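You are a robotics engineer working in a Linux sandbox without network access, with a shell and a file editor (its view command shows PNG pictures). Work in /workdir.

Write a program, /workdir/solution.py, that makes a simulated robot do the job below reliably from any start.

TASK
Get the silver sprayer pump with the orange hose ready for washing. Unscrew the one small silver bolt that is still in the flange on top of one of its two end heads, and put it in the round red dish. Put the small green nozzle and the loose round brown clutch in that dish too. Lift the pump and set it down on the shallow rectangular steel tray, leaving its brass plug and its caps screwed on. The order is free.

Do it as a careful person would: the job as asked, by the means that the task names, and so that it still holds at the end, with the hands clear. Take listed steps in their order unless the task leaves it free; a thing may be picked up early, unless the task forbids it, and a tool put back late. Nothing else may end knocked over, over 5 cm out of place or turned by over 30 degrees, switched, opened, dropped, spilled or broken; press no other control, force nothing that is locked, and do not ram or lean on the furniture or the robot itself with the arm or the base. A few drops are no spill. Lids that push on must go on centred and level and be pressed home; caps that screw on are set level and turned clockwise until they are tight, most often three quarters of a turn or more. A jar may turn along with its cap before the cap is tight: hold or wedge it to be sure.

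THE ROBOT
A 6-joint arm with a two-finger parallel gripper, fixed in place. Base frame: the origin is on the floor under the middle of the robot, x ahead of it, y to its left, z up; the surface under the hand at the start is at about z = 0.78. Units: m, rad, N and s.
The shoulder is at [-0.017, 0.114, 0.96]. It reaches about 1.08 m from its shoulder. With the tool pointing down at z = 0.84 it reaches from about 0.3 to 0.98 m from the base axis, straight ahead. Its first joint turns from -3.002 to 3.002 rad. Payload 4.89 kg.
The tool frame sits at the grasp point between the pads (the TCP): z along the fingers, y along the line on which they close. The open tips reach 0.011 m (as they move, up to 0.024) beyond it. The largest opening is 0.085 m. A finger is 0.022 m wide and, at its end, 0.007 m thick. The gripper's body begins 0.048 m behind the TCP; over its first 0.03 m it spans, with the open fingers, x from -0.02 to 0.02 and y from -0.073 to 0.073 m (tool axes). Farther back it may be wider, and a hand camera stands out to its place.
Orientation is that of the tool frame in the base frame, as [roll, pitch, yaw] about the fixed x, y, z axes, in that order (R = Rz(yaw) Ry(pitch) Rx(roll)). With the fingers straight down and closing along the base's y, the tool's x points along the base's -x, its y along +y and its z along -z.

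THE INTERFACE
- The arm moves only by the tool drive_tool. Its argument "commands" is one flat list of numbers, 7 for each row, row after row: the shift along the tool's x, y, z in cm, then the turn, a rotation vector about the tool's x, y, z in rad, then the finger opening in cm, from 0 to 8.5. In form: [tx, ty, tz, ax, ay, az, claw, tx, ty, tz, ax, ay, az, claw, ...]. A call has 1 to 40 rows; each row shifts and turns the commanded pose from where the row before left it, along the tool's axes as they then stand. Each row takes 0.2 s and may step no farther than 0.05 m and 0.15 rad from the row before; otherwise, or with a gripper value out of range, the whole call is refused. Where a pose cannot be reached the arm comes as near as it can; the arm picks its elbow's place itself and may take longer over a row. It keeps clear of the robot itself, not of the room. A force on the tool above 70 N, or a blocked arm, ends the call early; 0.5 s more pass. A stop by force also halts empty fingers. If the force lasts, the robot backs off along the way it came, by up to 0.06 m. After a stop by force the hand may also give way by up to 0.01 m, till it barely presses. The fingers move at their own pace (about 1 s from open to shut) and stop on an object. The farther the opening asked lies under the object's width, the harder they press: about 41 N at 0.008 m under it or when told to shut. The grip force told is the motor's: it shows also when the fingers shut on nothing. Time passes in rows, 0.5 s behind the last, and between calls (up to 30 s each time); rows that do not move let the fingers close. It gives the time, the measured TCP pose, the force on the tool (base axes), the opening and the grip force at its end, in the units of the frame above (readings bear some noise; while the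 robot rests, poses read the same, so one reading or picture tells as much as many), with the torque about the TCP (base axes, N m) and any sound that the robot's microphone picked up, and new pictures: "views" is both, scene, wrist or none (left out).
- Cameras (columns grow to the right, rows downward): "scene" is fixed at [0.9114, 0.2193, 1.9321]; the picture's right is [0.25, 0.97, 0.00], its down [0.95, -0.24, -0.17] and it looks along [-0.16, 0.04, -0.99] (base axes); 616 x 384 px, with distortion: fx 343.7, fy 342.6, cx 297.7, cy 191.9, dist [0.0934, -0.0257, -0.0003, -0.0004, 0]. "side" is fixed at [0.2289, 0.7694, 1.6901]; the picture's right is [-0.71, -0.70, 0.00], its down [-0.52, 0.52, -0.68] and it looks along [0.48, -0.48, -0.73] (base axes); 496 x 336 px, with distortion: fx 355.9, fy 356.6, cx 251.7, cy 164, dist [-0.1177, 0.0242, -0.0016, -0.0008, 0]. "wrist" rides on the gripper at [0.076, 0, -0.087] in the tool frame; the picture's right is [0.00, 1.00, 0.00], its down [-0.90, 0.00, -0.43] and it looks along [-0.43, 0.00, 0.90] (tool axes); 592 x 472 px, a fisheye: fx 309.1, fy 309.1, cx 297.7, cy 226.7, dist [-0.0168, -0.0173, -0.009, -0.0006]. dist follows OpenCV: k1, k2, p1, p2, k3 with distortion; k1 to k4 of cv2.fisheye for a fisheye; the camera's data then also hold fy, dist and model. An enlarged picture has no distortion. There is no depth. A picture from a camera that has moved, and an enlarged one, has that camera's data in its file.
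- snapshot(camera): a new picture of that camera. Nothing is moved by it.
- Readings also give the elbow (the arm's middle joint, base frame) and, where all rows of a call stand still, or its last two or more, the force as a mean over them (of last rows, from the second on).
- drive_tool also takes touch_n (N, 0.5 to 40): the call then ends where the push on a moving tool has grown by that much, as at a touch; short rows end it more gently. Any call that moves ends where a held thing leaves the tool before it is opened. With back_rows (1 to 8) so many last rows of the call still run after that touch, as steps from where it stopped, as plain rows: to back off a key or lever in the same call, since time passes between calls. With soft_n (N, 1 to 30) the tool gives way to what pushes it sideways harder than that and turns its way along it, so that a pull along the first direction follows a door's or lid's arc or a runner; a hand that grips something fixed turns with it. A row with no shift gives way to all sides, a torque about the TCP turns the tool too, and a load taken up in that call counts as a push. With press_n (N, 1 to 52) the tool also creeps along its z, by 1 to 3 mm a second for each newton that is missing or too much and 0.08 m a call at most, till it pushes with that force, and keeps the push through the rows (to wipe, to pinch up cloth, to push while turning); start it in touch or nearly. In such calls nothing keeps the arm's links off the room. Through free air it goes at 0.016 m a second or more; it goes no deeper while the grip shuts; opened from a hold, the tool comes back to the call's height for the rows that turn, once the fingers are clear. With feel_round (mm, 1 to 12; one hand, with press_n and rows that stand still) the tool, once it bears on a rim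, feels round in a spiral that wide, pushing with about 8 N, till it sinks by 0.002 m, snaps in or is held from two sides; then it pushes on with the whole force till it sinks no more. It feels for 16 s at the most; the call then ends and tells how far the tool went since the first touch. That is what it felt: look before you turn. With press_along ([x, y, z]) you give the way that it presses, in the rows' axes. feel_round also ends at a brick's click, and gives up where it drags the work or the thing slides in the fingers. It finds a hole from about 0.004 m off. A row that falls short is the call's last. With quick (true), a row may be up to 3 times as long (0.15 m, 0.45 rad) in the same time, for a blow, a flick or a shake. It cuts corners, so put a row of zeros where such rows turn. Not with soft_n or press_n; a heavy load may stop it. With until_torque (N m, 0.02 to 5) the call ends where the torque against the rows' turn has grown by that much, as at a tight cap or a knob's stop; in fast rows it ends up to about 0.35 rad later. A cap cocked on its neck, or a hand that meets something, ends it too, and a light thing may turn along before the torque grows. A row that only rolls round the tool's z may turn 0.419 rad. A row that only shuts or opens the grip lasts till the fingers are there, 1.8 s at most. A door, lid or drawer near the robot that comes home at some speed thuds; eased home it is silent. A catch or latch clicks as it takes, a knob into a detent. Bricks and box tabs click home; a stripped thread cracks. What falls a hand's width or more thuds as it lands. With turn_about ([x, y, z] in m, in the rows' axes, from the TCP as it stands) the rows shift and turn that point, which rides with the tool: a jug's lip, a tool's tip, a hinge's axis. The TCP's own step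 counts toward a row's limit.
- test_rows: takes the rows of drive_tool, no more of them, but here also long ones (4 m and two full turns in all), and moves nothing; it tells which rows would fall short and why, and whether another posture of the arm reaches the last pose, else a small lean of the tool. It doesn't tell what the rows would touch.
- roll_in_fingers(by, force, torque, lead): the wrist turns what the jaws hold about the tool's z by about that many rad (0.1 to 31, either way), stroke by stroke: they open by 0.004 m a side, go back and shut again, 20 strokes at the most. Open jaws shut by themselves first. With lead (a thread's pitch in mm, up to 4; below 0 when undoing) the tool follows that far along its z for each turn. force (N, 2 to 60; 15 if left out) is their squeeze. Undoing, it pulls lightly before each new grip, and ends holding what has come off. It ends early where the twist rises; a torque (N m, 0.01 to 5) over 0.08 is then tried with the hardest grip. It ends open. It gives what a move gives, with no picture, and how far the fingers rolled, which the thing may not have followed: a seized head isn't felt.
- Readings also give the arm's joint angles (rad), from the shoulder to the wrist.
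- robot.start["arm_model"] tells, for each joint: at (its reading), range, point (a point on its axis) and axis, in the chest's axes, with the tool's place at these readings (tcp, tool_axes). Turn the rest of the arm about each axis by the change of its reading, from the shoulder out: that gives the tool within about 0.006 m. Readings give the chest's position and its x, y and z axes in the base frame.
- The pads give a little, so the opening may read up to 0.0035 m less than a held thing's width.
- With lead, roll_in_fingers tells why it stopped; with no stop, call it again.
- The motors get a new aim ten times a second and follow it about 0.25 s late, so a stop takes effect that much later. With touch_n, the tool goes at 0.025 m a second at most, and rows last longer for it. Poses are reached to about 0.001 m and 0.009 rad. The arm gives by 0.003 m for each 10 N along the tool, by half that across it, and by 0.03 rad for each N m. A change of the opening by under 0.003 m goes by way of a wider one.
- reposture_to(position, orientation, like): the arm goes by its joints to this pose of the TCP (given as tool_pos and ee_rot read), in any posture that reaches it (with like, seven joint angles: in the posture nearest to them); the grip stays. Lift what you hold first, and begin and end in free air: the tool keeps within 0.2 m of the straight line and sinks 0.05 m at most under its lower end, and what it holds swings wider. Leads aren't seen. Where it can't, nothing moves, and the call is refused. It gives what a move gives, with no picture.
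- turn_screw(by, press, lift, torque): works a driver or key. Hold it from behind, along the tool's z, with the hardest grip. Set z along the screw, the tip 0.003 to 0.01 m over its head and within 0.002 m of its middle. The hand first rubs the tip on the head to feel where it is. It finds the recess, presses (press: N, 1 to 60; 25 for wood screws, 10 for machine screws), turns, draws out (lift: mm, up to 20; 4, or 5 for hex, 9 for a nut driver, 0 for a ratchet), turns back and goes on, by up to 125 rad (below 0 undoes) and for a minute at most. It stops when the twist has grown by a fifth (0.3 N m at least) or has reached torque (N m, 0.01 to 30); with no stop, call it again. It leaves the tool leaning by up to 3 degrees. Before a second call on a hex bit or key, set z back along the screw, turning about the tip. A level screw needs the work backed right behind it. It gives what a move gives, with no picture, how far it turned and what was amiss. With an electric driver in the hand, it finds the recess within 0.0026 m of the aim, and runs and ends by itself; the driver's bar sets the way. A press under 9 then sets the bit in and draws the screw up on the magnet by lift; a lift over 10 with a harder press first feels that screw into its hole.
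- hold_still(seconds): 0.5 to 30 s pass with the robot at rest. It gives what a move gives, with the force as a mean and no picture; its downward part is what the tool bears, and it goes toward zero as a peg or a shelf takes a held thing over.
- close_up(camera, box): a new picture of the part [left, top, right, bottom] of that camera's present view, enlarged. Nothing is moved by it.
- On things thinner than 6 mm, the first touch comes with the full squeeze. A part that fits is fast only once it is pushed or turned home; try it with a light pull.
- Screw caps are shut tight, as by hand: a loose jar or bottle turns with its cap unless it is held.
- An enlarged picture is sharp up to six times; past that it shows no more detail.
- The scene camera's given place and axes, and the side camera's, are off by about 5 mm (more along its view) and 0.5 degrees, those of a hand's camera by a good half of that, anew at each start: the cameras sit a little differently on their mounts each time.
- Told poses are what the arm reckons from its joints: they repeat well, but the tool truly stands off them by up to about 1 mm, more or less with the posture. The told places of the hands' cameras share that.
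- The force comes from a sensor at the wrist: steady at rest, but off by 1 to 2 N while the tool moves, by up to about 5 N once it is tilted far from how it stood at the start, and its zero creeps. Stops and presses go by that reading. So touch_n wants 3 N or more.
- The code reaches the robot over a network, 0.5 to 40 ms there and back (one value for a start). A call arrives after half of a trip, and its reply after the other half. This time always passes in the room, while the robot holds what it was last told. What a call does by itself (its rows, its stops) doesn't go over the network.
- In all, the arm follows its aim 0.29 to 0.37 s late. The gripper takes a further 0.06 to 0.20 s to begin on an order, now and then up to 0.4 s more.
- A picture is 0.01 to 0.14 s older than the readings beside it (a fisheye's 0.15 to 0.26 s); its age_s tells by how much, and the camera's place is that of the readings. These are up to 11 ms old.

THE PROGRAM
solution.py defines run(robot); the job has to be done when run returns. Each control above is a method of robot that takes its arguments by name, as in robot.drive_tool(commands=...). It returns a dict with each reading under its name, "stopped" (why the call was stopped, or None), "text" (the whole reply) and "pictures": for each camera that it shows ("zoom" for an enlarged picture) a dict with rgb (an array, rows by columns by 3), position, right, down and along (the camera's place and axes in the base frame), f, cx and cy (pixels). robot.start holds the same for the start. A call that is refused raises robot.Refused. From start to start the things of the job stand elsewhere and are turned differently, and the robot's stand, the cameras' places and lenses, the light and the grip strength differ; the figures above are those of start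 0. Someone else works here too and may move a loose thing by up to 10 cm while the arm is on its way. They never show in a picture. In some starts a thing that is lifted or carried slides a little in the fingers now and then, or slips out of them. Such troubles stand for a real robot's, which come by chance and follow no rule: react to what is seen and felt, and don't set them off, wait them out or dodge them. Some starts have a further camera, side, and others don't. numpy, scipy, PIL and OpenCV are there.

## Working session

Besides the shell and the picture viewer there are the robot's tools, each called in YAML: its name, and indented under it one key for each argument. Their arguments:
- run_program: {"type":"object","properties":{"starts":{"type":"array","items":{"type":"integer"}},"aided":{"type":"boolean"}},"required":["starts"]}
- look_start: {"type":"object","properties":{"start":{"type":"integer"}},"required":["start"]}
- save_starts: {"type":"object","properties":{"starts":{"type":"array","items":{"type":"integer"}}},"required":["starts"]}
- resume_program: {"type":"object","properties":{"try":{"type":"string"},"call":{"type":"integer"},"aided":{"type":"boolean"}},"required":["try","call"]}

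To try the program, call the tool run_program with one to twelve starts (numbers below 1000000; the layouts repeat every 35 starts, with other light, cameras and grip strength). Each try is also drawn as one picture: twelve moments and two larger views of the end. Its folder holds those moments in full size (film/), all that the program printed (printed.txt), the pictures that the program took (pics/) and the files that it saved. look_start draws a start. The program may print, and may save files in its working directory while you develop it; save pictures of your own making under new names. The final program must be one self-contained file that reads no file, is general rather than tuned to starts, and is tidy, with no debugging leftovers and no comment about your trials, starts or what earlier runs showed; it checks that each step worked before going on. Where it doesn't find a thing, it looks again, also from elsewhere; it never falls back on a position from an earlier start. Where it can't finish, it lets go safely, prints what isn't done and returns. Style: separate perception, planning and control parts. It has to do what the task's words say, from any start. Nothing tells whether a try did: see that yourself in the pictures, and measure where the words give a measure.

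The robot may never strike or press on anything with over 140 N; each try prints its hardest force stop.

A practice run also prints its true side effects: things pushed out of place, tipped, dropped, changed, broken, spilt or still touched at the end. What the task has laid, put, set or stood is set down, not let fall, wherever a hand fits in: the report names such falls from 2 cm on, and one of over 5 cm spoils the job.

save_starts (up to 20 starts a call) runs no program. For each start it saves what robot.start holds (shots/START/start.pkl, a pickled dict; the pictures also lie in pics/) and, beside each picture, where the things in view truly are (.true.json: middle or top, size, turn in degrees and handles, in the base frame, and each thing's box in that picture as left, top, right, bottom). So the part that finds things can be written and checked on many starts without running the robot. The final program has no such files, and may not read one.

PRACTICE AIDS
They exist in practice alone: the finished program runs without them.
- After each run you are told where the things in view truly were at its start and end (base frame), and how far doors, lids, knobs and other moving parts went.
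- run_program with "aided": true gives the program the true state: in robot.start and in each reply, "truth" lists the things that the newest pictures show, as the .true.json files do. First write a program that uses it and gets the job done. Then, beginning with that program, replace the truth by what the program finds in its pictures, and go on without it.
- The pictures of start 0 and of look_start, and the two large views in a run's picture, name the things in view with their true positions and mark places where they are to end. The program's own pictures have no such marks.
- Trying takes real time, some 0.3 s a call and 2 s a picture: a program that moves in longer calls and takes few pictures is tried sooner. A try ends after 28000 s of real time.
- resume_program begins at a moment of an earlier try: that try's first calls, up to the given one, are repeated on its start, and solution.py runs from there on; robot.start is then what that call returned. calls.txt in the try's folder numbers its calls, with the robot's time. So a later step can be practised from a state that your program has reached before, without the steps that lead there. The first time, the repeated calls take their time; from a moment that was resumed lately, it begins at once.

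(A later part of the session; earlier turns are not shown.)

```bash
cd /workdir && cat src/p2_perception.py src/p2_shapes.py
```

```text
# ======================================================================================
# Perception
# ======================================================================================

class View:
    """A picture together with its camera."""

    def __init__(self, picture, shift=(0, 0, 0), twist=(0, 0, 0), balance=None):
        self.rgb = np.ascontiguousarray(picture["rgb"])
        self.position = np.array(picture["position"]) + shift
        self.axes = Rotation.from_rotvec(twist).apply([picture[axis] for axis in ("right", "down", "along")])
        self.focal = np.array([picture["f"], picture.get("fy") or picture["f"]])
        self.centre = np.array([picture["cx"], picture["cy"]])
        self.fisheye = picture.get("model") == "fisheye"
        self.radial = list(picture.get("dist", ()))[:4 if self.fisheye else 2]
        if balance is None:
            colours = self.rgb[::4, ::4].reshape(-1, 3).astype(np.float32)
            grey = np.median(colours[(colours.max(1) > 60) & (colours.max(1) < 250)], axis=0)
            balance = grey.mean() / grey
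        self.balance = balance

    def project(self, points):
        """The pixels of points; those far outside the lens's field get (-1000, -1000)."""
        local = (np.asarray(points) - self.position) @ self.axes.T
        off_axis = np.linalg.norm(local[..., :2], axis=-1, keepdims=True) + 1e-9
        angle = np.arctan2(off_axis, local[..., 2:])
        spread = angle if self.fisheye else np.tan(np.minimum(angle, 1.0))
        spread = spread * np.polyval([*self.radial[::-1], 1.0], spread ** 2)
        pixels = self.centre + self.focal * local[..., :2] / off_axis * spread
        return np.where(angle < 1.0, pixels, -1000.0)

    def grain(self, point):
        """The size of one pixel at a point."""
        return np.linalg.norm(point - self.position) / self.focal[0]

    def passes(self, target, point):
        """How far from a point, on its level, the line of sight to a target passes."""
        sight = target - self.position
        return apart(self.position + sight * (point[2] - self.position[2]) / sight[2], point)


class Plan:
    """What a view shows, redrawn as a square plan of one level. Cell [i, j] lies i steps
    along x and j steps along y from the corner."""

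    def __init__(self, view, centre, cells, step, blur=0.0):
        offsets = step * np.arange(-cells, cells + 1)
        self.points = centre + np.stack(np.meshgrid(offsets, offsets, 0.0, indexing="ij"), -1)[:, :, 0]
        pixels = view.project(self.points).astype(np.float32)
        self.seen = np.all((pixels >= 1) & (pixels <= np.array(view.rgb.shape[1::-1]) - 2), axis=-1)
        grain = view.grain(centre)
        source = cv2.GaussianBlur(view.rgb, (0, 0), max(0.3, 0.35 * step / grain))
        self.rgb = cv2.remap(source, pixels, None, cv2.INTER_LINEAR, borderMode=cv2.BORDER_REPLICATE)
        self.rgb = (self.rgb * view.balance).astype(np.float32)
        self.blur = max(0.7, 0.6 * grain / step, blur / step)
        self.step = step
        self.layers = {}

    def layer(self, name):
        """How strongly each cell shows a colour (by name) or an edge (by its direction's number)."""
        if name not in self.layers:
            self.layers[name] = np.where(self.seen, self.work_out(name), 0).astype(np.float32)
        return self.layers[name]

    def share(self, name, points):
        """The mean of a layer at these points."""
        cells = np.rint((np.asarray(points) - self.points[0, 0])[:, :2] / self.step).astype(int)
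        return float(self.layer(name)[tuple(np.clip(cells, 0, len(self.points) - 1).T)].mean())

    def work_out(self, name):
        if name == "busy":
            return ramp(np.abs(self.edges), 0.3, 0.7)
        if not isinstance(name, str):
            twice = 2 * np.pi * name / DIRECTIONS
            return np.cos(twice) * self.edges.real + np.sin(twice) * self.edges.imag
        red, green, blue = np.moveaxis(self.rgb + 8, -1, 0)
        if name == "red":
            return ramp(1 - green / red, 0.3, 0.5) * ramp((green - blue) / (red - np.minimum(blue, red - 1)), 0.3, 0.15)
        if name == "orange":
            return ramp(1 - blue / red, 0.3, 0.5) * ramp((green - blue) / (red - np.minimum(blue, red - 1)), 0.15, 0.3)
        if name == "green":
            return ramp(1 - red / green, 0.2, 0.45) * ramp(1 - blue / green, 0.1, 0.25)
        if name == "warm":
            return ramp(1 - blue / red, 0.03, 0.2)
        shade = np.log(red + green + blue)
        span, full = {"light": (8 * MM, 0.4), "ridge": (2 * MM, 0.12)}[name]
        return np.clip((shade - cv2.GaussianBlur(shade, (0, 0), span / self.step)) / full, -1, 1)

    @cached_property
    def edges(self):
        return edge_field(self.rgb, self.blur)


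def edge_field(rgb, blur):
    """Edges as complex numbers: twice the direction across them, with a strength of up to one."""
    shade = cv2.GaussianBlur(np.log(rgb.astype(np.float32) + 20), (0, 0), blur)
    slope = (np.gradient(shade, axis=0) + 1j * np.gradient(shade, axis=1)) * 3 * blur
    energy = np.mean(np.abs(slope) ** 2, axis=-1).astype(np.float32)
    size = 2 * int(round(1.5 * blur)) + 1
    return np.mean(slope ** 2, axis=-1) / (cv2.dilate(energy, np.ones((size, size))) + 0.1 ** 2)


def ramp(value, zero, one):
    return np.clip((value - zero) / (one - zero), 0, 1)


DIRECTIONS = 16


@dataclass(frozen=True)
class Stroke:
    """Points of a thing, all at one height, where a layer should be high (or, with a
    negative weight, low). Edge points also have the direction across their edge."""
    layer: str
    points: np.ndarray
    across: np.ndarray
    weight: float


def line(layer, height, corners, count, weight=1.0):
    """Points spread evenly along a line through corners; lengths are in mm."""
    corners = np.array(corners, float) @ [1, 1j]
    sides = np.diff(corners)
    ends = np.concatenate([[0], np.cumsum(np.abs(sides))])
    stations = (np.arange(count) + 0.5) / count * ends[-1]
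    points = np.interp(stations, ends, corners)
    across = np.angle(sides[np.searchsorted(ends, stations) - 1]) + np.pi / 2
    return Stroke(layer, MM * np.column_stack([points.real, points.imag, np.full(count, height)]), across, weight)


def ring(layer, height, centre, radius, count, weight=1.0, arc=(0, 360)):
    angles = np.radians(np.linspace(*arc, 2 * count + 1))[1::2]
    points = np.array(centre) + radius * np.column_stack([np.cos(angles), np.sin(angles)])
    return Stroke(layer, MM * np.column_stack([points, np.full(count, height)]), angles, weight)


def box(left, right, low, high):
    return [(left, low), (right, low), (right, high), (left, high), (left, low)]


@dataclass(frozen=True)
class Shape:
    """What a thing looks like from above. It is matched on grids from coarse to fine, at each of
    some heights above a guess, and counts as found with a score of at least sure."""
    name: str
    strokes: list
    coarse: float
    fine: float
    period: float = 2 * np.pi
    sure: float = 0.5
    heights: tuple = (0.0,)

    @cached_property
    def radius(self):
        return max(apart(stroke.points, (0, 0)).max() for stroke in self.strokes)

    @cached_property
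    def middle(self):
        points = np.vstack([stroke.points for stroke in self.strokes])
        return (points.min(axis=0) + points.max(axis=0)) / 2


def match(view, shape, guess, reach, swing, step, count=1):
    """The best places for a shape within reach and swing of a guess, on a grid of this step."""
    cells, margin = int(np.ceil(reach / step)), int(shape.radius / step) + 2
    plans = {z: Plan(view, guess.pos + z * UP, cells + margin, step, 1.5 * shape.fine)
             for z in {stroke.points[0, 2] for stroke in shape.strokes}}
    swing = min(swing, shape.period / 2)
    angles = guess.angle + np.linspace(-swing, swing, 2 * int(np.ceil(swing * shape.radius / step / 1.5)) + 1)
    size = 2 * cells + 1
    best, best_angle = np.full((size, size), -np.inf, np.float32), np.zeros((size, size))
    for angle in angles:
        total = np.zeros((size, size), np.float32)
        for stroke in shape.strokes:
            plan = plans[stroke.points[0, 2]]
            corners = margin + np.rint(turned(stroke.points, angle)[:, :2] / step).astype(int)
            directions = np.rint((stroke.across + angle) / np.pi * DIRECTIONS).astype(int) % DIRECTIONS
            part = np.zeros_like(total)
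            for (i, j), direction in zip(corners.tolist(), directions.tolist()):
                part += plan.layer(direction if stroke.layer == "edge" else stroke.layer)[i:i + size, j:j + size]
            total += part * np.float32(stroke.weight / len(corners))
        best_angle[total > best] = angle
        best = np.maximum(best, total)
    best /= sum(stroke.weight for stroke in shape.strokes if stroke.weight > 0)
    places = []
    for _ in range(count):
        i, j = np.unravel_index(np.argmax(best), best.shape)
        places.append(Place(guess.pos + step * np.array([i - cells, j - cells, 0]), best_angle[i, j],
                            score=float(best[i, j])))
        best[max(0, i - margin):i + margin, max(0, j - margin):j + margin] = -np.inf
    return places


def refine(view, shape, place):
    """Sharpens a coarse match. The score is that of the first finer grid."""
    step, scores = shape.coarse, []
    while step > shape.fine:
        reach, step = (1.5 if scores else 2.5) * step, max(step / 2.5, shape.fine)
        place, = match(view, shape, place, reach, reach / shape.radius, step)
        scores.append(place.score)
    return replace(place, score=scores[0])


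def locate(view, shape, guess, reach, swing=np.pi):
    """The best match near a guess, however poor."""
    places = match(view, shape, guess, reach, swing, shape.coarse, count=2)
    return max((refine(view, shape, place) for place in places if place.score > 0.6 * places[0].score or place is places[0]),
               key=lambda place: place.score)


def candidates(view, shape):
    """Likely places of a thing anywhere in an overview, best first."""
    middle = view.position + view.axes[2] * (BENCH - view.position[2]) / view.axes[2, 2]
    middle = at_height((middle + view.position) / 2, BENCH)
    if view.grain(middle) > shape.coarse:
        return []
    places = match(view, shape, Place(middle), min(0.65, 0.8 * (view.position[2] - BENCH)), np.pi, shape.coarse, 3)
    places = sorted((refine(view, shape, place) for place in places), key=lambda place: -place.score)
    return [place for place in places if place.score > 0.7 * shape.sure]


def fit_mount(sightings, pump, mount):
    """The hand camera's shift and twist on its mount, and the pump's place, that best explain
    where the pump's ports were seen. A sighting is (tool axes, view, place seen, port)."""
    def misses(values):
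        place = Place(pump.pos + (*values[:2], 0), pump.angle + values[2])
        errors = [(mount + values[3:]) / np.repeat([2.5 * MM, 0.005], 3)]
        for axes, view, seen, port in sightings:
            ray = Rotation.from_rotvec(axes @ values[6:]).apply(seen.pos + PORT_HEIGHT * UP - view.position)
            eye, target = view.position + axes @ values[3:6], place.point(port) + PORT_HEIGHT * UP
            errors.append((eye + ray * (target[2] - eye[2]) / ray[2] - target)[:2] / (0.2 * MM))
        return np.concatenate(errors)

    values = least_squares(misses, np.zeros(9), x_scale=1 * MM).x
    return mount + values[3:], Place(pump.pos + (*values[:2], 0), pump.angle + values[2], score=pump.score)


def difference(before, after, slack, discount=0.0):
    """How far each cell of a plan differs from all within slack cells in an earlier one, whatever
    the exposure. With a discount, changes count for less where there was much to be seen."""
    was, now = np.log(before.rgb + 20), np.log(after.rgb + 20)
    now -= np.median(now - was, axis=(0, 1))
    near = np.ones((2 * slack + 1,) * 2)
    low, high = cv2.erode(was, near), cv2.dilate(was, near)
    beyond = np.maximum(now - high, low - now).max(axis=-1) - discount * (high - low).max(axis=-1)
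    return cv2.GaussianBlur((beyond * (before.seen & after.seen)).clip(0), (0, 0), 2.5)


def area_changed(before, after):
    """The area in which two plans of the dish's floor differ."""
    inside = apart(after.points, after.points.mean(axis=(0, 1))) < 66 * MM
    return np.sum(difference(before, after, 1)[inside] > 0.25) * after.step ** 2


def newcomers(before, after, centre):
    """The middles of small patches that differ between two views from one pose, clearest first."""
    old, new = (Plan(view, centre + 5 * MM * UP, 200, 1 * MM) for view in (before, after))
    change = difference(old, new, 3, 0.3) * (apart(new.points, centre) < 0.2)
    count, labels = cv2.connectedComponents((change > 0.08).astype(np.uint8))
    patches = sorted((labels == label for label in range(1, count)), key=lambda patch: -change[patch].max())
    return [at_height(np.average(new.points[patch], axis=0, weights=change[patch]), BENCH)
            for patch in patches if 10 < patch.sum() < 900]


# What the things look like from above, in mm; heights count from the bench.

def both_ways(*strokes):
    """The strokes and their copies turned by half a turn."""
    return [*strokes, *(replace(stroke, points=turned(stroke.points, np.pi), across=stroke.across + np.pi)
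                        for stroke in strokes)]


def hexagon(across_flats):
    angles = np.radians(np.arange(30, 391, 60))
    return across_flats / np.sqrt(3) * np.column_stack([np.cos(angles), np.sin(angles)])


PORT_HEIGHT, BOLT_TOP, HOLE_SPACING = 80 * MM, 81.7 * MM, 20.7 * MM

PORT = Shape("port", [
    ring("edge", 77.4, (0, 0), 10.4, 48, 2),
    ring("edge", 83.7, (0, 0), 5.8, 32),
    ring("edge", 83.7, (0, 0), 3.4, 24),
], coarse=0.6 * MM, fine=0.1 * MM, period=0.0, sure=0.35)

HEX_HEAD = Shape("bolt head", [line("edge", 81.6, hexagon(9.7), 60)],
                 coarse=0.25 * MM, fine=0.1 * MM, period=np.pi / 3)

EMPTY_HOLE = Shape("empty hole", [ring("edge", 77.1, (0, 0), 2.8, 24)],
                   coarse=0.25 * MM, fine=0.1 * MM, period=0.0)

CLUTCH = Shape("clutch", both_ways(
    ring("edge", 11, (0, 0), 25, 16, 1.5, arc=(33, 153)),
    ring("edge", 11, (16, 0), 3.6, 10),
    line("edge", 11, [(20, 11.5), (13, 11.3), (5, 9), (-4, 9), (-7, 7), (-9, 2), (-9, -2), (-12, -6), (-16, -7.2)], 16, 1.5),
    ring("light", 11, (0, 0), 20, 8, 1.5, arc=(50, 140)),
    line("light", 11, [(-18, -9), (-10, -7.5), (-7, -4), (-6, 5)], 6, -1),
    ring("light", 11, (16, 0), 1, 2, -0.5),
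    ring("busy", 11, (0, 0), 19, 8, -1.5, arc=(45, 150)),
), coarse=2 * MM, fine=0.4 * MM, period=np.pi, sure=0.62)

NOZZLE = Shape("nozzle", [
    line("green", 6, [(-7, 0), (7, 0)], 8),
    line("green", 6, [(2, -2.5), (7, -2.5), (7, 2.5), (2, 2.5)], 8),
    line("green", 6, box(-13, 13, -8, 8), 24, -3),
    line("edge", 6, [(0, -3), (-9, -3), (-9, 3), (0, 3)], 12, 0.5),
    line("edge", 6, [(0, -4.6), (9, -4.6), (9, 4.6), (0, 4.6)], 12, 0.5),
], coarse=2 * MM, fine=0.3 * MM)

DISH_RIM = 28 * MM
DISH = Shape("dish", [
    ring("red", 28, (0, 0), 76, 48, 2),
    ring("red", 28, (0, 0), 95, 48, -2),
    ring("red", 12, (0, 0), 52, 32),
    ring("edge", 28, (0, 0), 80, 64, 2),
    ring("edge", 28, (0, 0), 75.5, 48),
    ring("edge", 12, (0, 0), 60.5, 48),
], coarse=4 * MM, fine=1 * MM, period=0.0, sure=0.45)

TRAY_RIM = Shape("tray", both_ways(
    line("edge", 22, [(-86, 67), (86, 67)], 40, 1.4),
    line("edge", 22, [(94, -59), (94, 59)], 28),
    line("edge", 2, [(-80, 61), (80, 61), (88, 53), (88, -53)], 40, 0.8),
    line("ridge", 22, [(-86, 67), (86, 67), (94, 59), (94, -59), (86, -67)], 70, 2.5),
), coarse=4 * MM, fine=0.5 * MM, period=np.pi, sure=0.26)

TRAY = replace(TRAY_RIM, sure=0.36, strokes=[
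    *TRAY_RIM.strokes, line("busy", 2, [*box(-65, 65, -38, 38), (-30, 0), (65, 0)], 40, -14)])

# The pump's x points away from its clutch drum; its origin is midway between the two ports.
PORTS = MM * np.array([[0, -121.1, 0], [0, 121.1, 0]])
PUMP = Shape("pump", [
    line("edge", 77, [(10, -33.7), (-37, -33.7), (-37, 33.7), (10, 33.7)], 24, 2),
    line("edge", 80, box(-27, -3, -24.7, 24.7), 24),
    line("edge", 80, [(-43, -63), (-52.5, -63), (-75.5, -36), (-75.5, 22), (-68, 43.5), (-43, 43.5)], 30, 2),
    line("edge", 84, box(-64, -52.5, -20.5, 15.5), 20),
    line("edge", 90, [(-125.5, -40), (-125.5, 40)], 12),
    line("edge", 90, [(-116.5, -40), (-116.5, 40)], 12),
    line("edge", 77, [(27, -32), (27, 32)], 10, 0.5),
    line("edge", 90, hexagon(22) + (17, 0), 18, 0.5),
    ring("edge", 77, (0, -121.1), 10.4, 14),
    ring("edge", 77, (0, 121.1), 10.4, 14),
    line("orange", 40, [(-71, -98), (-56, -110), (-36, -117)], 10),
    ring("orange", 50, (-99, -80), 7, 8, 0.5),
    ring("warm", 90, (17, 0), 6, 6, 0.5),
], coarse=4 * MM, fine=0.6 * MM, sure=0.35)

# Once it has been handled, the pump may stand on something. Its size in a picture tells how high.
HANDLED_PUMP = replace(PUMP, heights=tuple(MM * np.arange(-4, 25, 4)))

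# The spanner's origin is the middle of its open jaw, which faces along x. In the hand only
# the jaw shows, and the pads fix its direction.
JAW = Shape("jaw", [
    ring("edge", 6, (0, 0), 11.2, 18, 2, arc=(45, 315)),
    line("edge", 6, [(9, 5.3), (-2, 5.3), (-4.3, 0), (-2, -5.3), (9, -5.3)], 12, 2),
    ring("light", 6, (0, 0), 8, 8, 2, arc=(60, 300)),
    line("light", 6, [(0, 0), (10, 0)], 4, -1),
    ring("light", 6, (0, 0), 15, 8, -1, arc=(-130, 130)),
], coarse=1 * MM, fine=0.3 * MM, period=0.0, sure=0.25)

SPANNER = Shape("10 mm spanner", [
    *JAW.strokes,
    line("edge", 4, [(-13, 3.9), (-100, 3.9)], 16),
    line("edge", 4, [(-13, -3.9), (-100, -3.9)], 16),
], coarse=2 * MM, fine=0.3 * MM, sure=0.66)

# A bolt that has fallen may lie or stand any way up, so it is little more than a lump on plain ground.
FALLEN_BOLT = Shape("bolt", [
    ring("edge", 6, (0, 0), 6, 24, 2),
    ring("warm", 6, (0, 0), 3.5, 8),
    ring("busy", 5, (0, 0), 2.5, 8),
    ring("busy", 5, (0, 0), 5.5, 16, 2),
    ring("busy", 5, (0, 0), 12, 24, -1.5),
], coarse=1 * MM, fine=0.5 * MM, period=0.0, sure=0.25)
```

```bash
cd /workdir && cat src/p2_scout.py src/p3_planning.py
```

```text
class Scout:
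    """Takes pictures, finds things in them and remembers where it saw them last."""

    def __init__(self, robot, arm):
        self.robot, self.arm = robot, arm
        self.balance = View(robot.start["pictures"]["wrist"]).balance
        self.mount = np.zeros(6)
        self.known = {}
        self.album = []

    def hand_view(self, picture):
        return View(picture, self.arm.axes @ self.mount[:3], self.arm.axes @ self.mount[3:], self.balance)

    def look(self):
        return self.hand_view(self.robot.snapshot(camera="wrist")["pictures"]["wrist"])

    def enlarge(self, view, point, radius):
        """The surroundings of a point in the present view, enlarged if that is worth while."""
        half, size = max(49, radius / view.grain(point)), np.array(view.rgb.shape[1::-1])
        if half > 0.35 * size.min():
            return view
        middle = np.clip(view.project(point), half, size - half)
        corners = [int(value) for value in (*(middle - half), *(middle + half))]
        return self.hand_view(self.robot.close_up(camera="wrist", box=corners)["pictures"]["zoom"])

    def measure(self, view, shape, guess, reach=8 * MM, swing=0.3):
        """The exact place of a thing that should be close to a guess."""
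        radius = shape.radius - apart(shape.middle, (0, 0)) + reach + 10 * MM
        close = self.enlarge(view, guess.point(shape.middle), radius)
        return max((locate(close, shape, guess.at(guess.pos[2] + height), reach, swing) for height in shape.heights),
                   key=lambda place: place.score)

    def inspect(self, shape, guess, turn):
        """Looks from above for a thing that may have been moved a little way from a guess."""
        for _ in range(3):
            self.arm.travel(viewpoint(guess.point(shape.middle), turn))
            view = self.look()
            place = locate(view, shape, guess, SHOVE)
            if apart(place.pos, guess.pos) < 0.05 or place.score < 0.6 * shape.sure:
                break
            guess = place
        return view, self.measure(view, shape, place)

    def guesses(self, shape):
        """Places to look at, each with the turn of the hand to look from."""
        if shape.name in self.known:
            yield from ((self.known[shape.name], turn) for turn in (0.0, 2.3, -2.3))
        for pose in SURVEY:
            overview = View(self.robot.snapshot(camera="scene")["pictures"]["scene"])
            yield from ((guess, 0.0) for guess in candidates(overview, shape)[:1])
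            self.arm.travel(pose)
            yield from ((guess, 0.0) for guess in candidates(self.look(), shape))

    def find(self, shape):
        """A view of a thing from above, and its place."""
        for guess, turn in self.guesses(shape):
            view, place = self.inspect(shape, guess.at(BENCH), turn)
            if place.score >= shape.sure:
                self.known[shape.name] = place
                return view, place
        raise Trouble(f"the {shape.name} is nowhere to be seen")

    def memorise(self, start, end):
        """Takes pictures along a way, against which anything that falls there will show up."""
        self.album = []
        for part, turn in ((0, 0.0), (0.5, 0.0), (1, 0.0), (1, 2.3), (0.5, 2.3), (0, 2.3)):
            spot = at_height(start + part * (end - start), BENCH)
            self.arm.travel(viewpoint(spot, turn), WIDEST)
            self.album.append((spot, turn, self.look()))

    def fresh_lumps(self, shape, elsewhere):
        """Where a small thing was last seen, then what is new since those pictures, away from some spheres."""
        last = self.known[shape.name]
        if last.score >= shape.sure:
            yield last
        for spot, turn, before in sorted(self.album, key=lambda entry: apart(entry[0], last.pos) + 0.03 * entry[1]):
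            self.arm.travel(viewpoint(spot, turn), WIDEST)
            view = self.look()
            lumps = [self.measure(view, shape, Place(guess), 5 * MM) for guess in newcomers(before, view, spot)[:4]
                     if apart(guess, last.pos) < 0.25
                     and all(view.passes(guess, centre) > radius for centre, radius in elsewhere)]
            yield from (lump for lump in lumps if lump.score >= shape.sure)

    def find_fallen(self, shape, elsewhere):
        """A view from above of a small thing that has fallen, and its place."""
        for guess in self.fresh_lumps(shape, elsewhere):
            self.arm.travel(viewpoint(guess.pos), WIDEST)
            view = self.look()
            place = self.measure(view, shape, guess)
            if place.score >= shape.sure:
                self.known[shape.name] = place
                return view, place
        raise Trouble(f"the {shape.name} is nowhere to be seen")

    def dish(self):
        """The dish's place and a plan of its floor."""
        view, dish = self.find(DISH)
        return dish, Plan(view, dish.pos + 6 * MM * UP, 80, 1 * MM)

    def sight_port(self, view, pump, port):
        close = self.enlarge(view, pump.point(port) + PORT_HEIGHT * UP, 35 * MM)
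        seen = locate(close, PORT, Place(pump.point(port)), 10 * MM)
        if seen.score < PORT.sure:
            raise Trouble("a port of the pump is not where it was expected")
        return self.arm.axes, close, seen, port

    def study_flanges(self):
        """The pump's place and that of its bolt, whose x points away from the port beside it and
        whose score is below zero if all four holes look empty.
        Seeing that port from opposite sides also tells how the camera sits on its mount."""
        pump = self.find(PUMP)[1]
        self.arm.travel(viewpoint(pump.pos + PORT_HEIGHT * UP, pump.angle - bearing(pump.pos - SHOULDER)))
        view = self.look()
        sightings, holes = [self.sight_port(view, pump, port) for port in PORTS], []
        for _, close, seen, port in sightings:
            for side in (1, -1):
                hole = Place(seen.pos + side * HOLE_SPACING * heading(pump.angle))
                filled = locate(close, HEX_HEAD, hole, 4 * MM).score - locate(close, EMPTY_HOLE, hole, 2 * MM).score
                holes.append((filled, side, port))
        filled, side, port = max(holes, key=lambda hole: hole[0])
        for turn in (np.pi / 2, -np.pi / 2):
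            spot = at_height(pump.point(port), BENCH + 0.16)
            self.arm.travel(Pose(spot, natural(pump.angle + turn, spot)), WIDEST)
            sightings.append(self.sight_port(self.look(), pump, port))
        self.mount, pump = fit_mount(sightings, pump, self.mount)
        self.known[PUMP.name] = pump
        bolt = Place(pump.point(port + (side * HOLE_SPACING, 0, 0)), pump.angle + np.arccos(side), score=filled)
        return pump, replace(bolt, angle=natural(bolt.angle, bolt.pos))

    def flats(self, bolt):
        """The direction in which one flat of the bolt's head faces, as seen from here."""
        return self.measure(self.look(), HEX_HEAD, bolt, 2 * MM, np.pi).angle

    def look_at_flats(self, bolt):
        self.arm.travel(Pose(bolt.pos + 0.15 * UP, natural(bolt.angle - np.pi / 2, bolt.pos)), 0.05)
        return self.flats(bolt)


# ======================================================================================
# Planning
# ======================================================================================

SHOULDER = np.array([0.06, 0.0, 0.96])
CAMERA = np.array([0.076, 0.0, -0.087])
WIDEST = 0.085
FINGER_HALF_WIDTH = 11 * MM
TRAVEL = BENCH + 0.22       # the empty hand passes over everything on the bench at this height
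OVER_PUMP = BENCH + 0.105   # the same for the underside of what it holds, and the pump
OVER_RIMS = BENCH + 0.043   # ... and the dish, the tray and loose tools
OVER_SCREWS = BENCH + 0.0175
SHOVE = 0.13                # a thing is sought this far round the place where it was

SURVEY = [Pose(np.array([x, y, BENCH + 0.34]), yaw, lean) for x, y, yaw, lean in (
    (0.6, 0.3, 0.0, 0.1), (0.85, 0.1, 0.0, 0.25), (0.55, -0.1, -0.3, 0.1),
    (0.72, 0.5, 0.6, 0.25), (0.42, 0.5, 0.9, 0.0), (0.42, 0.15, 0.0, 0.0))]


@dataclass(frozen=True)
class Part:
    """How a thing is taken. A grip is the hand's yaw to it, how far ahead of the thing's origin
    the fingers close, and a cost. The fingertips come down on something at the height of floor,
    or up to leeway above that. Laid in the dish, the thing changes at least a patch of its picture."""
    shape: Shape
    grips: list
    opening: float
    width: float
    held: tuple
    radius: float
    patch: float = 0.0
    floor: float = 0.0
    leeway: float = 8 * MM
    weight: float = 0.0

    def fits(self, width):
        return self.held[0] <= width <= self.held[1]


def all_round(skew, *offsets):
    """Grips from every side; skew is what a radian away from square across the thing costs."""
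    return [(turn, ahead, skew * abs(wrap(turn, np.pi)) + abs(ahead / (5.5 * MM)) ** 3)
            for turn in np.radians(range(0, 360, 10)) for ahead in (0.0, *offsets, *np.negative(offsets))]


LOOSE_CLUTCH = Part(CLUTCH, all_round(0.3), opening=0.066, width=0.05, held=(0.04, 0.056),
                    radius=26 * MM, patch=1200 * MM ** 2)
LOOSE_NOZZLE = Part(NOZZLE, all_round(1.5, 4 * MM, 7 * MM, 10 * MM), opening=0.026, width=0.009, held=(0.004, 0.021),
                    radius=9 * MM, patch=60 * MM ** 2)
LOOSE_BOLT = Part(FALLEN_BOLT, all_round(0.0, 4 * MM, 7 * MM, 10 * MM), opening=0.028, width=0.01, held=(0.003, 0.02),
                  radius=9 * MM, patch=12 * MM ** 2)
LOOSE_SPANNER = Part(SPANNER, [(np.pi, 0.058, 0.0), (np.pi, 0.048, 0.3), (np.pi, 0.038, 0.6)],
                     opening=0.024, width=0.008, held=(0.005, 0.011), radius=11 * MM, leeway=4 * MM)
WHOLE_PUMP = Part(PUMP, [(0.0, -0.023, 0.0), (np.pi, 0.023, 3.0)],
                  opening=WIDEST, width=0.079, held=(0.074, 0.082), radius=0.15,
                  floor=65 * MM, leeway=25 * MM, weight=22.0)

# Upright columns that enclose the pump: x, y, radius, height.
PUMP_COLUMNS = MM * np.array([
    (0, 0, 55, 91), (-57, 20, 28, 85), (-57, -38, 28, 85), (-105, 25, 26, 90), (-105, -25, 26, 90),
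    (0, 70, 30, 80), (0, -70, 30, 80), (0, 122, 32, 85), (0, -122, 32, 85), (-40, 88, 18, 65),
    (-40, -88, 18, 65), (-45, -114, 12, 48), (-70, -100, 12, 48), (-97, -82, 15, 52)])
NOTHING = np.zeros((0, 4))


def pump_columns(pump):
    columns = PUMP_COLUMNS.copy()
    columns[:, :2] = pump.point(columns[:, :3] * (1, 1, 0))[:, :2]
    columns[:, 3] += pump.pos[2]
    return columns


def dish_column(dish):
    return np.array([[*dish.pos[:2], 81 * MM, BENCH + DISH_RIM]])


def clearance(points, columns):
    """The smallest gap between points and columns, sideways or above."""
    sideways = apart(points[:, None], columns) - columns[:, 2]
    return np.maximum(sideways, points[:, None, 2] - columns[:, 3]).min(initial=1.0)


def fingertip(opening):
    """How far the fingertips reach beyond the grasp point."""
    return np.interp(opening, MM * np.array([15, 30, 40, 50, 60, 70, 85]),
                     MM * np.array([24.4, 23.5, 22.5, 20.9, 18.7, 16.1, 10.8]))


def hand_points(pose, opening):
    """Points on the underside of the fingers, their links, the gripper's body and the camera."""
    half, tip = opening / 2, fingertip(opening)
    corners = [(11 * MM, half, tip), (11 * MM, half + 8 * MM, tip), (14 * MM, half + 16 * MM, tip - 0.035),
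               (20 * MM, max(half + 0.031, 0.05), -0.045), (38 * MM, 0.045, -0.078), (38 * MM, 0.0, -0.078)]
    points = [(x * sx, y * sy, z) for x, y, z in corners for sx in (-1, 0, 1) for sy in (-1, 1)]
    points += [CAMERA + (x, y, 0.015) for x in (-0.02, 0.02) for y in (-0.025, 0, 0.025)]
    return pose.point(points)


def natural(yaw, point):
    """The same yaw, counted so that the last joint stays within its range at this point."""
    middle = bearing(point - SHOULDER) - 0.2
    return middle + wrap(yaw - middle)


def forearm_end(pose):
    """Where the forearm meets the wrist."""
    along = pose.rotation[:, 2]
    wrist = pose.pos - 0.242 * along
    left = heading(bearing(wrist - SHOULDER) + np.arccos(0.134 / max(apart(wrist, SHOULDER), 0.134)))
    inward = np.cross(left, along)
    return wrist + 0.1 * inward / np.linalg.norm(inward) - 0.134 * left


def stretch(pose):
    """How far the upper arm and forearm must span together, as a share of what they safely can."""
    return np.linalg.norm(forearm_end(pose) - SHOULDER) / 0.81


def forearm_risk(pose, target):
    """From 0 to 1: how far the forearm both sinks to the height of the tall things on the
    bench and strays from the open line between the robot and its target."""
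    end = forearm_end(pose)
    astray = abs((end - target) @ heading(bearing(target - SHOULDER) + np.pi / 2))
    return ramp(end[2], BENCH + 0.255, BENCH + 0.235) * ramp(astray, 0.045, 0.085)


def reachable(pose):
    return (stretch(pose) <= 1 and apart(pose.pos, SHOULDER) > 0.27
            and abs(pose.yaw - bearing(pose.pos - SHOULDER) + 0.2) < 2.9)


def pulled_in(pose):
    """The pose, brought toward the robot as far as the arm's length demands."""
    while stretch(pose) > 1.003:
        pose = pose.moved(-2 * MM * heading(bearing(pose.pos - SHOULDER)))
    return pose


def leans(point, yaw, most):
    """Growing leans that carry the fingers away from the robot."""
    return np.copysign(np.arange(0, most, 0.025), np.cos(yaw - bearing(point - SHOULDER)))


def viewpoint(point, turn=0.0):
    """A pose from which the hand's camera sees a point from above, clear of the fingers."""
    yaw = natural(bearing(point - SHOULDER) + turn, point)
    for lean in leans(point, yaw, 0.6):
        eye = Pose(np.zeros(3), yaw, lean).point(CAMERA)
        ahead = np.tan(lean + 0.2) * (TRAVEL + eye[2] - point[2])
        pose = Pose(at_height(point - eye - ahead * heading(yaw), TRAVEL), yaw, lean)
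        if stretch(pose) <= 1:
            break
    return pose


def reach_for(spot, yaw, width, tips, most=0.7):
    """The most upright pose with the fingertips round a spot and their lowest corner at a height."""
    depth, yaw = fingertip(width), natural(yaw, spot)
    for lean in leans(spot, yaw, most):
        pose = Pose.placing((0, 0, depth - 3 * MM), spot, yaw, lean)
        pose = pose.at(tips + depth * np.cos(lean) + FINGER_HALF_WIDTH * abs(np.sin(lean)))
        if reachable(pose) and reachable(pose.moved(0.04 * UP)):
            return pose
    return None


def plan_grasp(part, place, view, columns):
    """The grip whose fingers land on the plainest ground, with the hand clear of tall things."""
    ground = Plan(view, place.pos, 130, 1 * MM)
    landing = [(x, side * y, 0) for x in np.linspace(-0.013, 0.013, 9) for side in (-1, 1)
               for y in np.linspace(part.width / 2 + 5 * MM, part.opening / 2 + 10 * MM, 6)]
    choices = []
    for turn, ahead, cost in part.grips:
        spot = place.point(ahead * heading(turn))
        pose = reach_for(spot, place.angle + turn, part.width, place.pos[2] + part.floor)
        gap = clearance(hand_points(pose, part.opening), columns) if pose else -1
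        if gap > 0:
            cost += 6 * ground.share("busy", spot + turned(landing, pose.yaw)) + 3 * ramp(gap, 15 * MM, 0)
            cost += 2 * abs(pose.lean) + 8 * forearm_risk(pose, spot) + 0.1 * abs(pose.yaw - bearing(spot))
            choices.append((cost, pose))
    if not choices:
        raise Trouble(f"the hand cannot get at the {part.shape.name}")
    return min(choices, key=lambda choice: choice[0])[1]


def plan_release(part, dish, floor, columns):
    """Where to let a part go in the dish: on bare floor if there is any, with the fingertips
    just above the screws that lie there. The forearm runs to the right of the hand, so a hand
    that has to lean does so toward the right, which keeps the forearm in line with the dish."""
    radial, room = bearing(dish.pos - SHOULDER), 56 * MM - part.radius
    grid = np.array([(x, y, 0) for x in np.linspace(-1, 1, 15) for y in np.linspace(-1, 1, 15) if x * x + y * y <= 1])
    choices = []
    for spot in dish.pos + room * grid:
        cover = 1 - floor.share("red", spot + (part.radius + 3 * MM) * grid) if floor else 0
        crowding = ramp(clearance(at_height(spot, BENCH)[None], columns) - part.radius, 6 * MM, -part.radius)
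        for turn in (-0.7, -0.35):
            pose = reach_for(spot, radial + turn, part.width, OVER_SCREWS, most=0.58)
            if pose:
                squeeze = ramp(clearance(hand_points(pose, part.width + 0.01), columns), 4 * MM, -4 * MM)
                strain = 2 * max(0.0, pose.lean - 0.2) + 8 * forearm_risk(pose, dish.pos)
                choices.append((cover + 3 * crowding + squeeze + strain + 0.2 * apart(spot, dish.pos) / room, pose))
    if not choices:
        raise Trouble("the dish is out of reach")
    return min(choices, key=lambda choice: choice[0])[1]


def plan_route(start, end, dish, part, hang, columns):
    """Poses that carry a part to a pose over the dish, as low as the things in the way allow.
    They cross the rim on the robot's side, where the hand can pick up what may fall beside it."""
    gate = end.moved((dish.pos - 0.11 * heading(bearing(dish.pos - SHOULDER)) - end.point((0, 0, hang))) * (1, 1, 0))
    poses = [first.toward(last, share).at(end.pos[2]) for first, last in ((start, gate), (gate, end))
             for share in np.linspace(0, 1, int(apart(first.pos, last.pos) / 0.03) + 2)]
    load = [(part.radius * x, part.radius * y, hang) for x, y in ((1, 0), (-1, 0), (0, 1), (0, -1))]
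    blocked = [clearance(np.vstack([hand_points(pose, part.width), pose.point(load)]), columns) < 15 * MM
               for pose in poses]
    return [pose.at(OVER_PUMP + hang) if any(blocked[max(0, index - 1):index + 2]) else pose
            for index, pose in enumerate(poses)]


def drawing_out(spanner, columns):
    """The shift that gets the spanner out from under anything that overhangs it."""
    body = spanner.point([(x, 0, 0) for x in np.linspace(-0.14, 0, 15)])
    for distance in np.arange(0, 0.12, 0.01):
        if clearance(body + distance * heading(spanner.angle), columns) > 18 * MM:
            break
    return distance * heading(spanner.angle)


# The bolt's head sits a little off the middle of the pads, to keep them clear of the port.
PIVOT = np.array([3 * MM, 0.0, 0.0])
PITCH, BOLT_LENGTH, OFF_THE_HEAD = 1 * MM, 13 * MM, 16 * MM
SIXTH = np.pi / 3


def on_bolt(bolt, turn, height):
    return Pose.placing(PIVOT, at_height(bolt.pos, height), bolt.angle + turn)


def square_on(bolt, flats, least):
    """The first turn of the hand, from the least one on, that lays the pads on two flats."""
    return least + (flats - SIXTH / 2 - bolt.angle - least) % SIXTH


def stroke(bolt, height, before, start, end):
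    """Rows that open the fingers, go back from one turn to the start, and twist the head to the end."""
    def swing(first, last, opening):
        turns = np.linspace(first, last, int(np.ceil(abs(last - first) / 0.27)) + 1)
        return [(on_bolt(bolt, turn, height), opening) for turn in (*turns, last, last)]

    return swing(before, start, OFF_THE_HEAD) + swing(start, end, 0.0)


def spanner_line(pump, bolt, flats, sweep):
    """The direction in which to push the spanner's jaw onto the head, so that the handle sweeps
    beyond the pump's end, rather on the side away from the port."""
    outward = heading(pump.angle + np.pi / 2) * np.sign(pump.own(bolt.pos)[1]) + 0.27 * heading(bolt.angle)
    middle = bearing(-outward) - sweep / 2
    return middle + wrap(flats + np.pi / 2 - middle, SIXTH)


TRAY_FLOOR = 3 * MM


def plan_setting(pump, tray, outer):
    """Where the pump stands in the tray: its feet lengthwise on the floor, its heads over the
    sides, and its outer point (in its own axes) away from the robot."""
    angle = max((tray.angle, tray.angle + np.pi), key=lambda angle: turned(outer, angle) @ (tray.pos - SHOULDER))
    return Place(at_height(tray.pos, pump.pos[2]) + 38 * MM * heading(angle), pump.angle + wrap(angle - pump.angle))


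def plan_approach(pump, grasp, goal):
    """Poses that lift the pump, draw it out lengthwise from among its neighbours, and bring it
    beside its goal, where the hand's camera sees the tray past it."""
    lifted = grasp.at(BENCH + WHOLE_PUMP.floor + fingertip(WHOLE_PUMP.width) + 0.042)
    over = pump.carrying(lifted, goal)
    sides = [over.moved(side * 0.17 * heading(over.yaw + np.pi / 2) + 0.03 * heading(over.yaw)) for side in (1, -1)]
    beside = max(sides, key=lambda pose: apart(pose.pos, SHOULDER))
    lengthwise = heading(pump.angle + np.pi / 2)
    return lifted, lifted.moved(np.clip((beside.pos - lifted.pos) @ lengthwise, -0.08, 0.08) * lengthwise), beside
```

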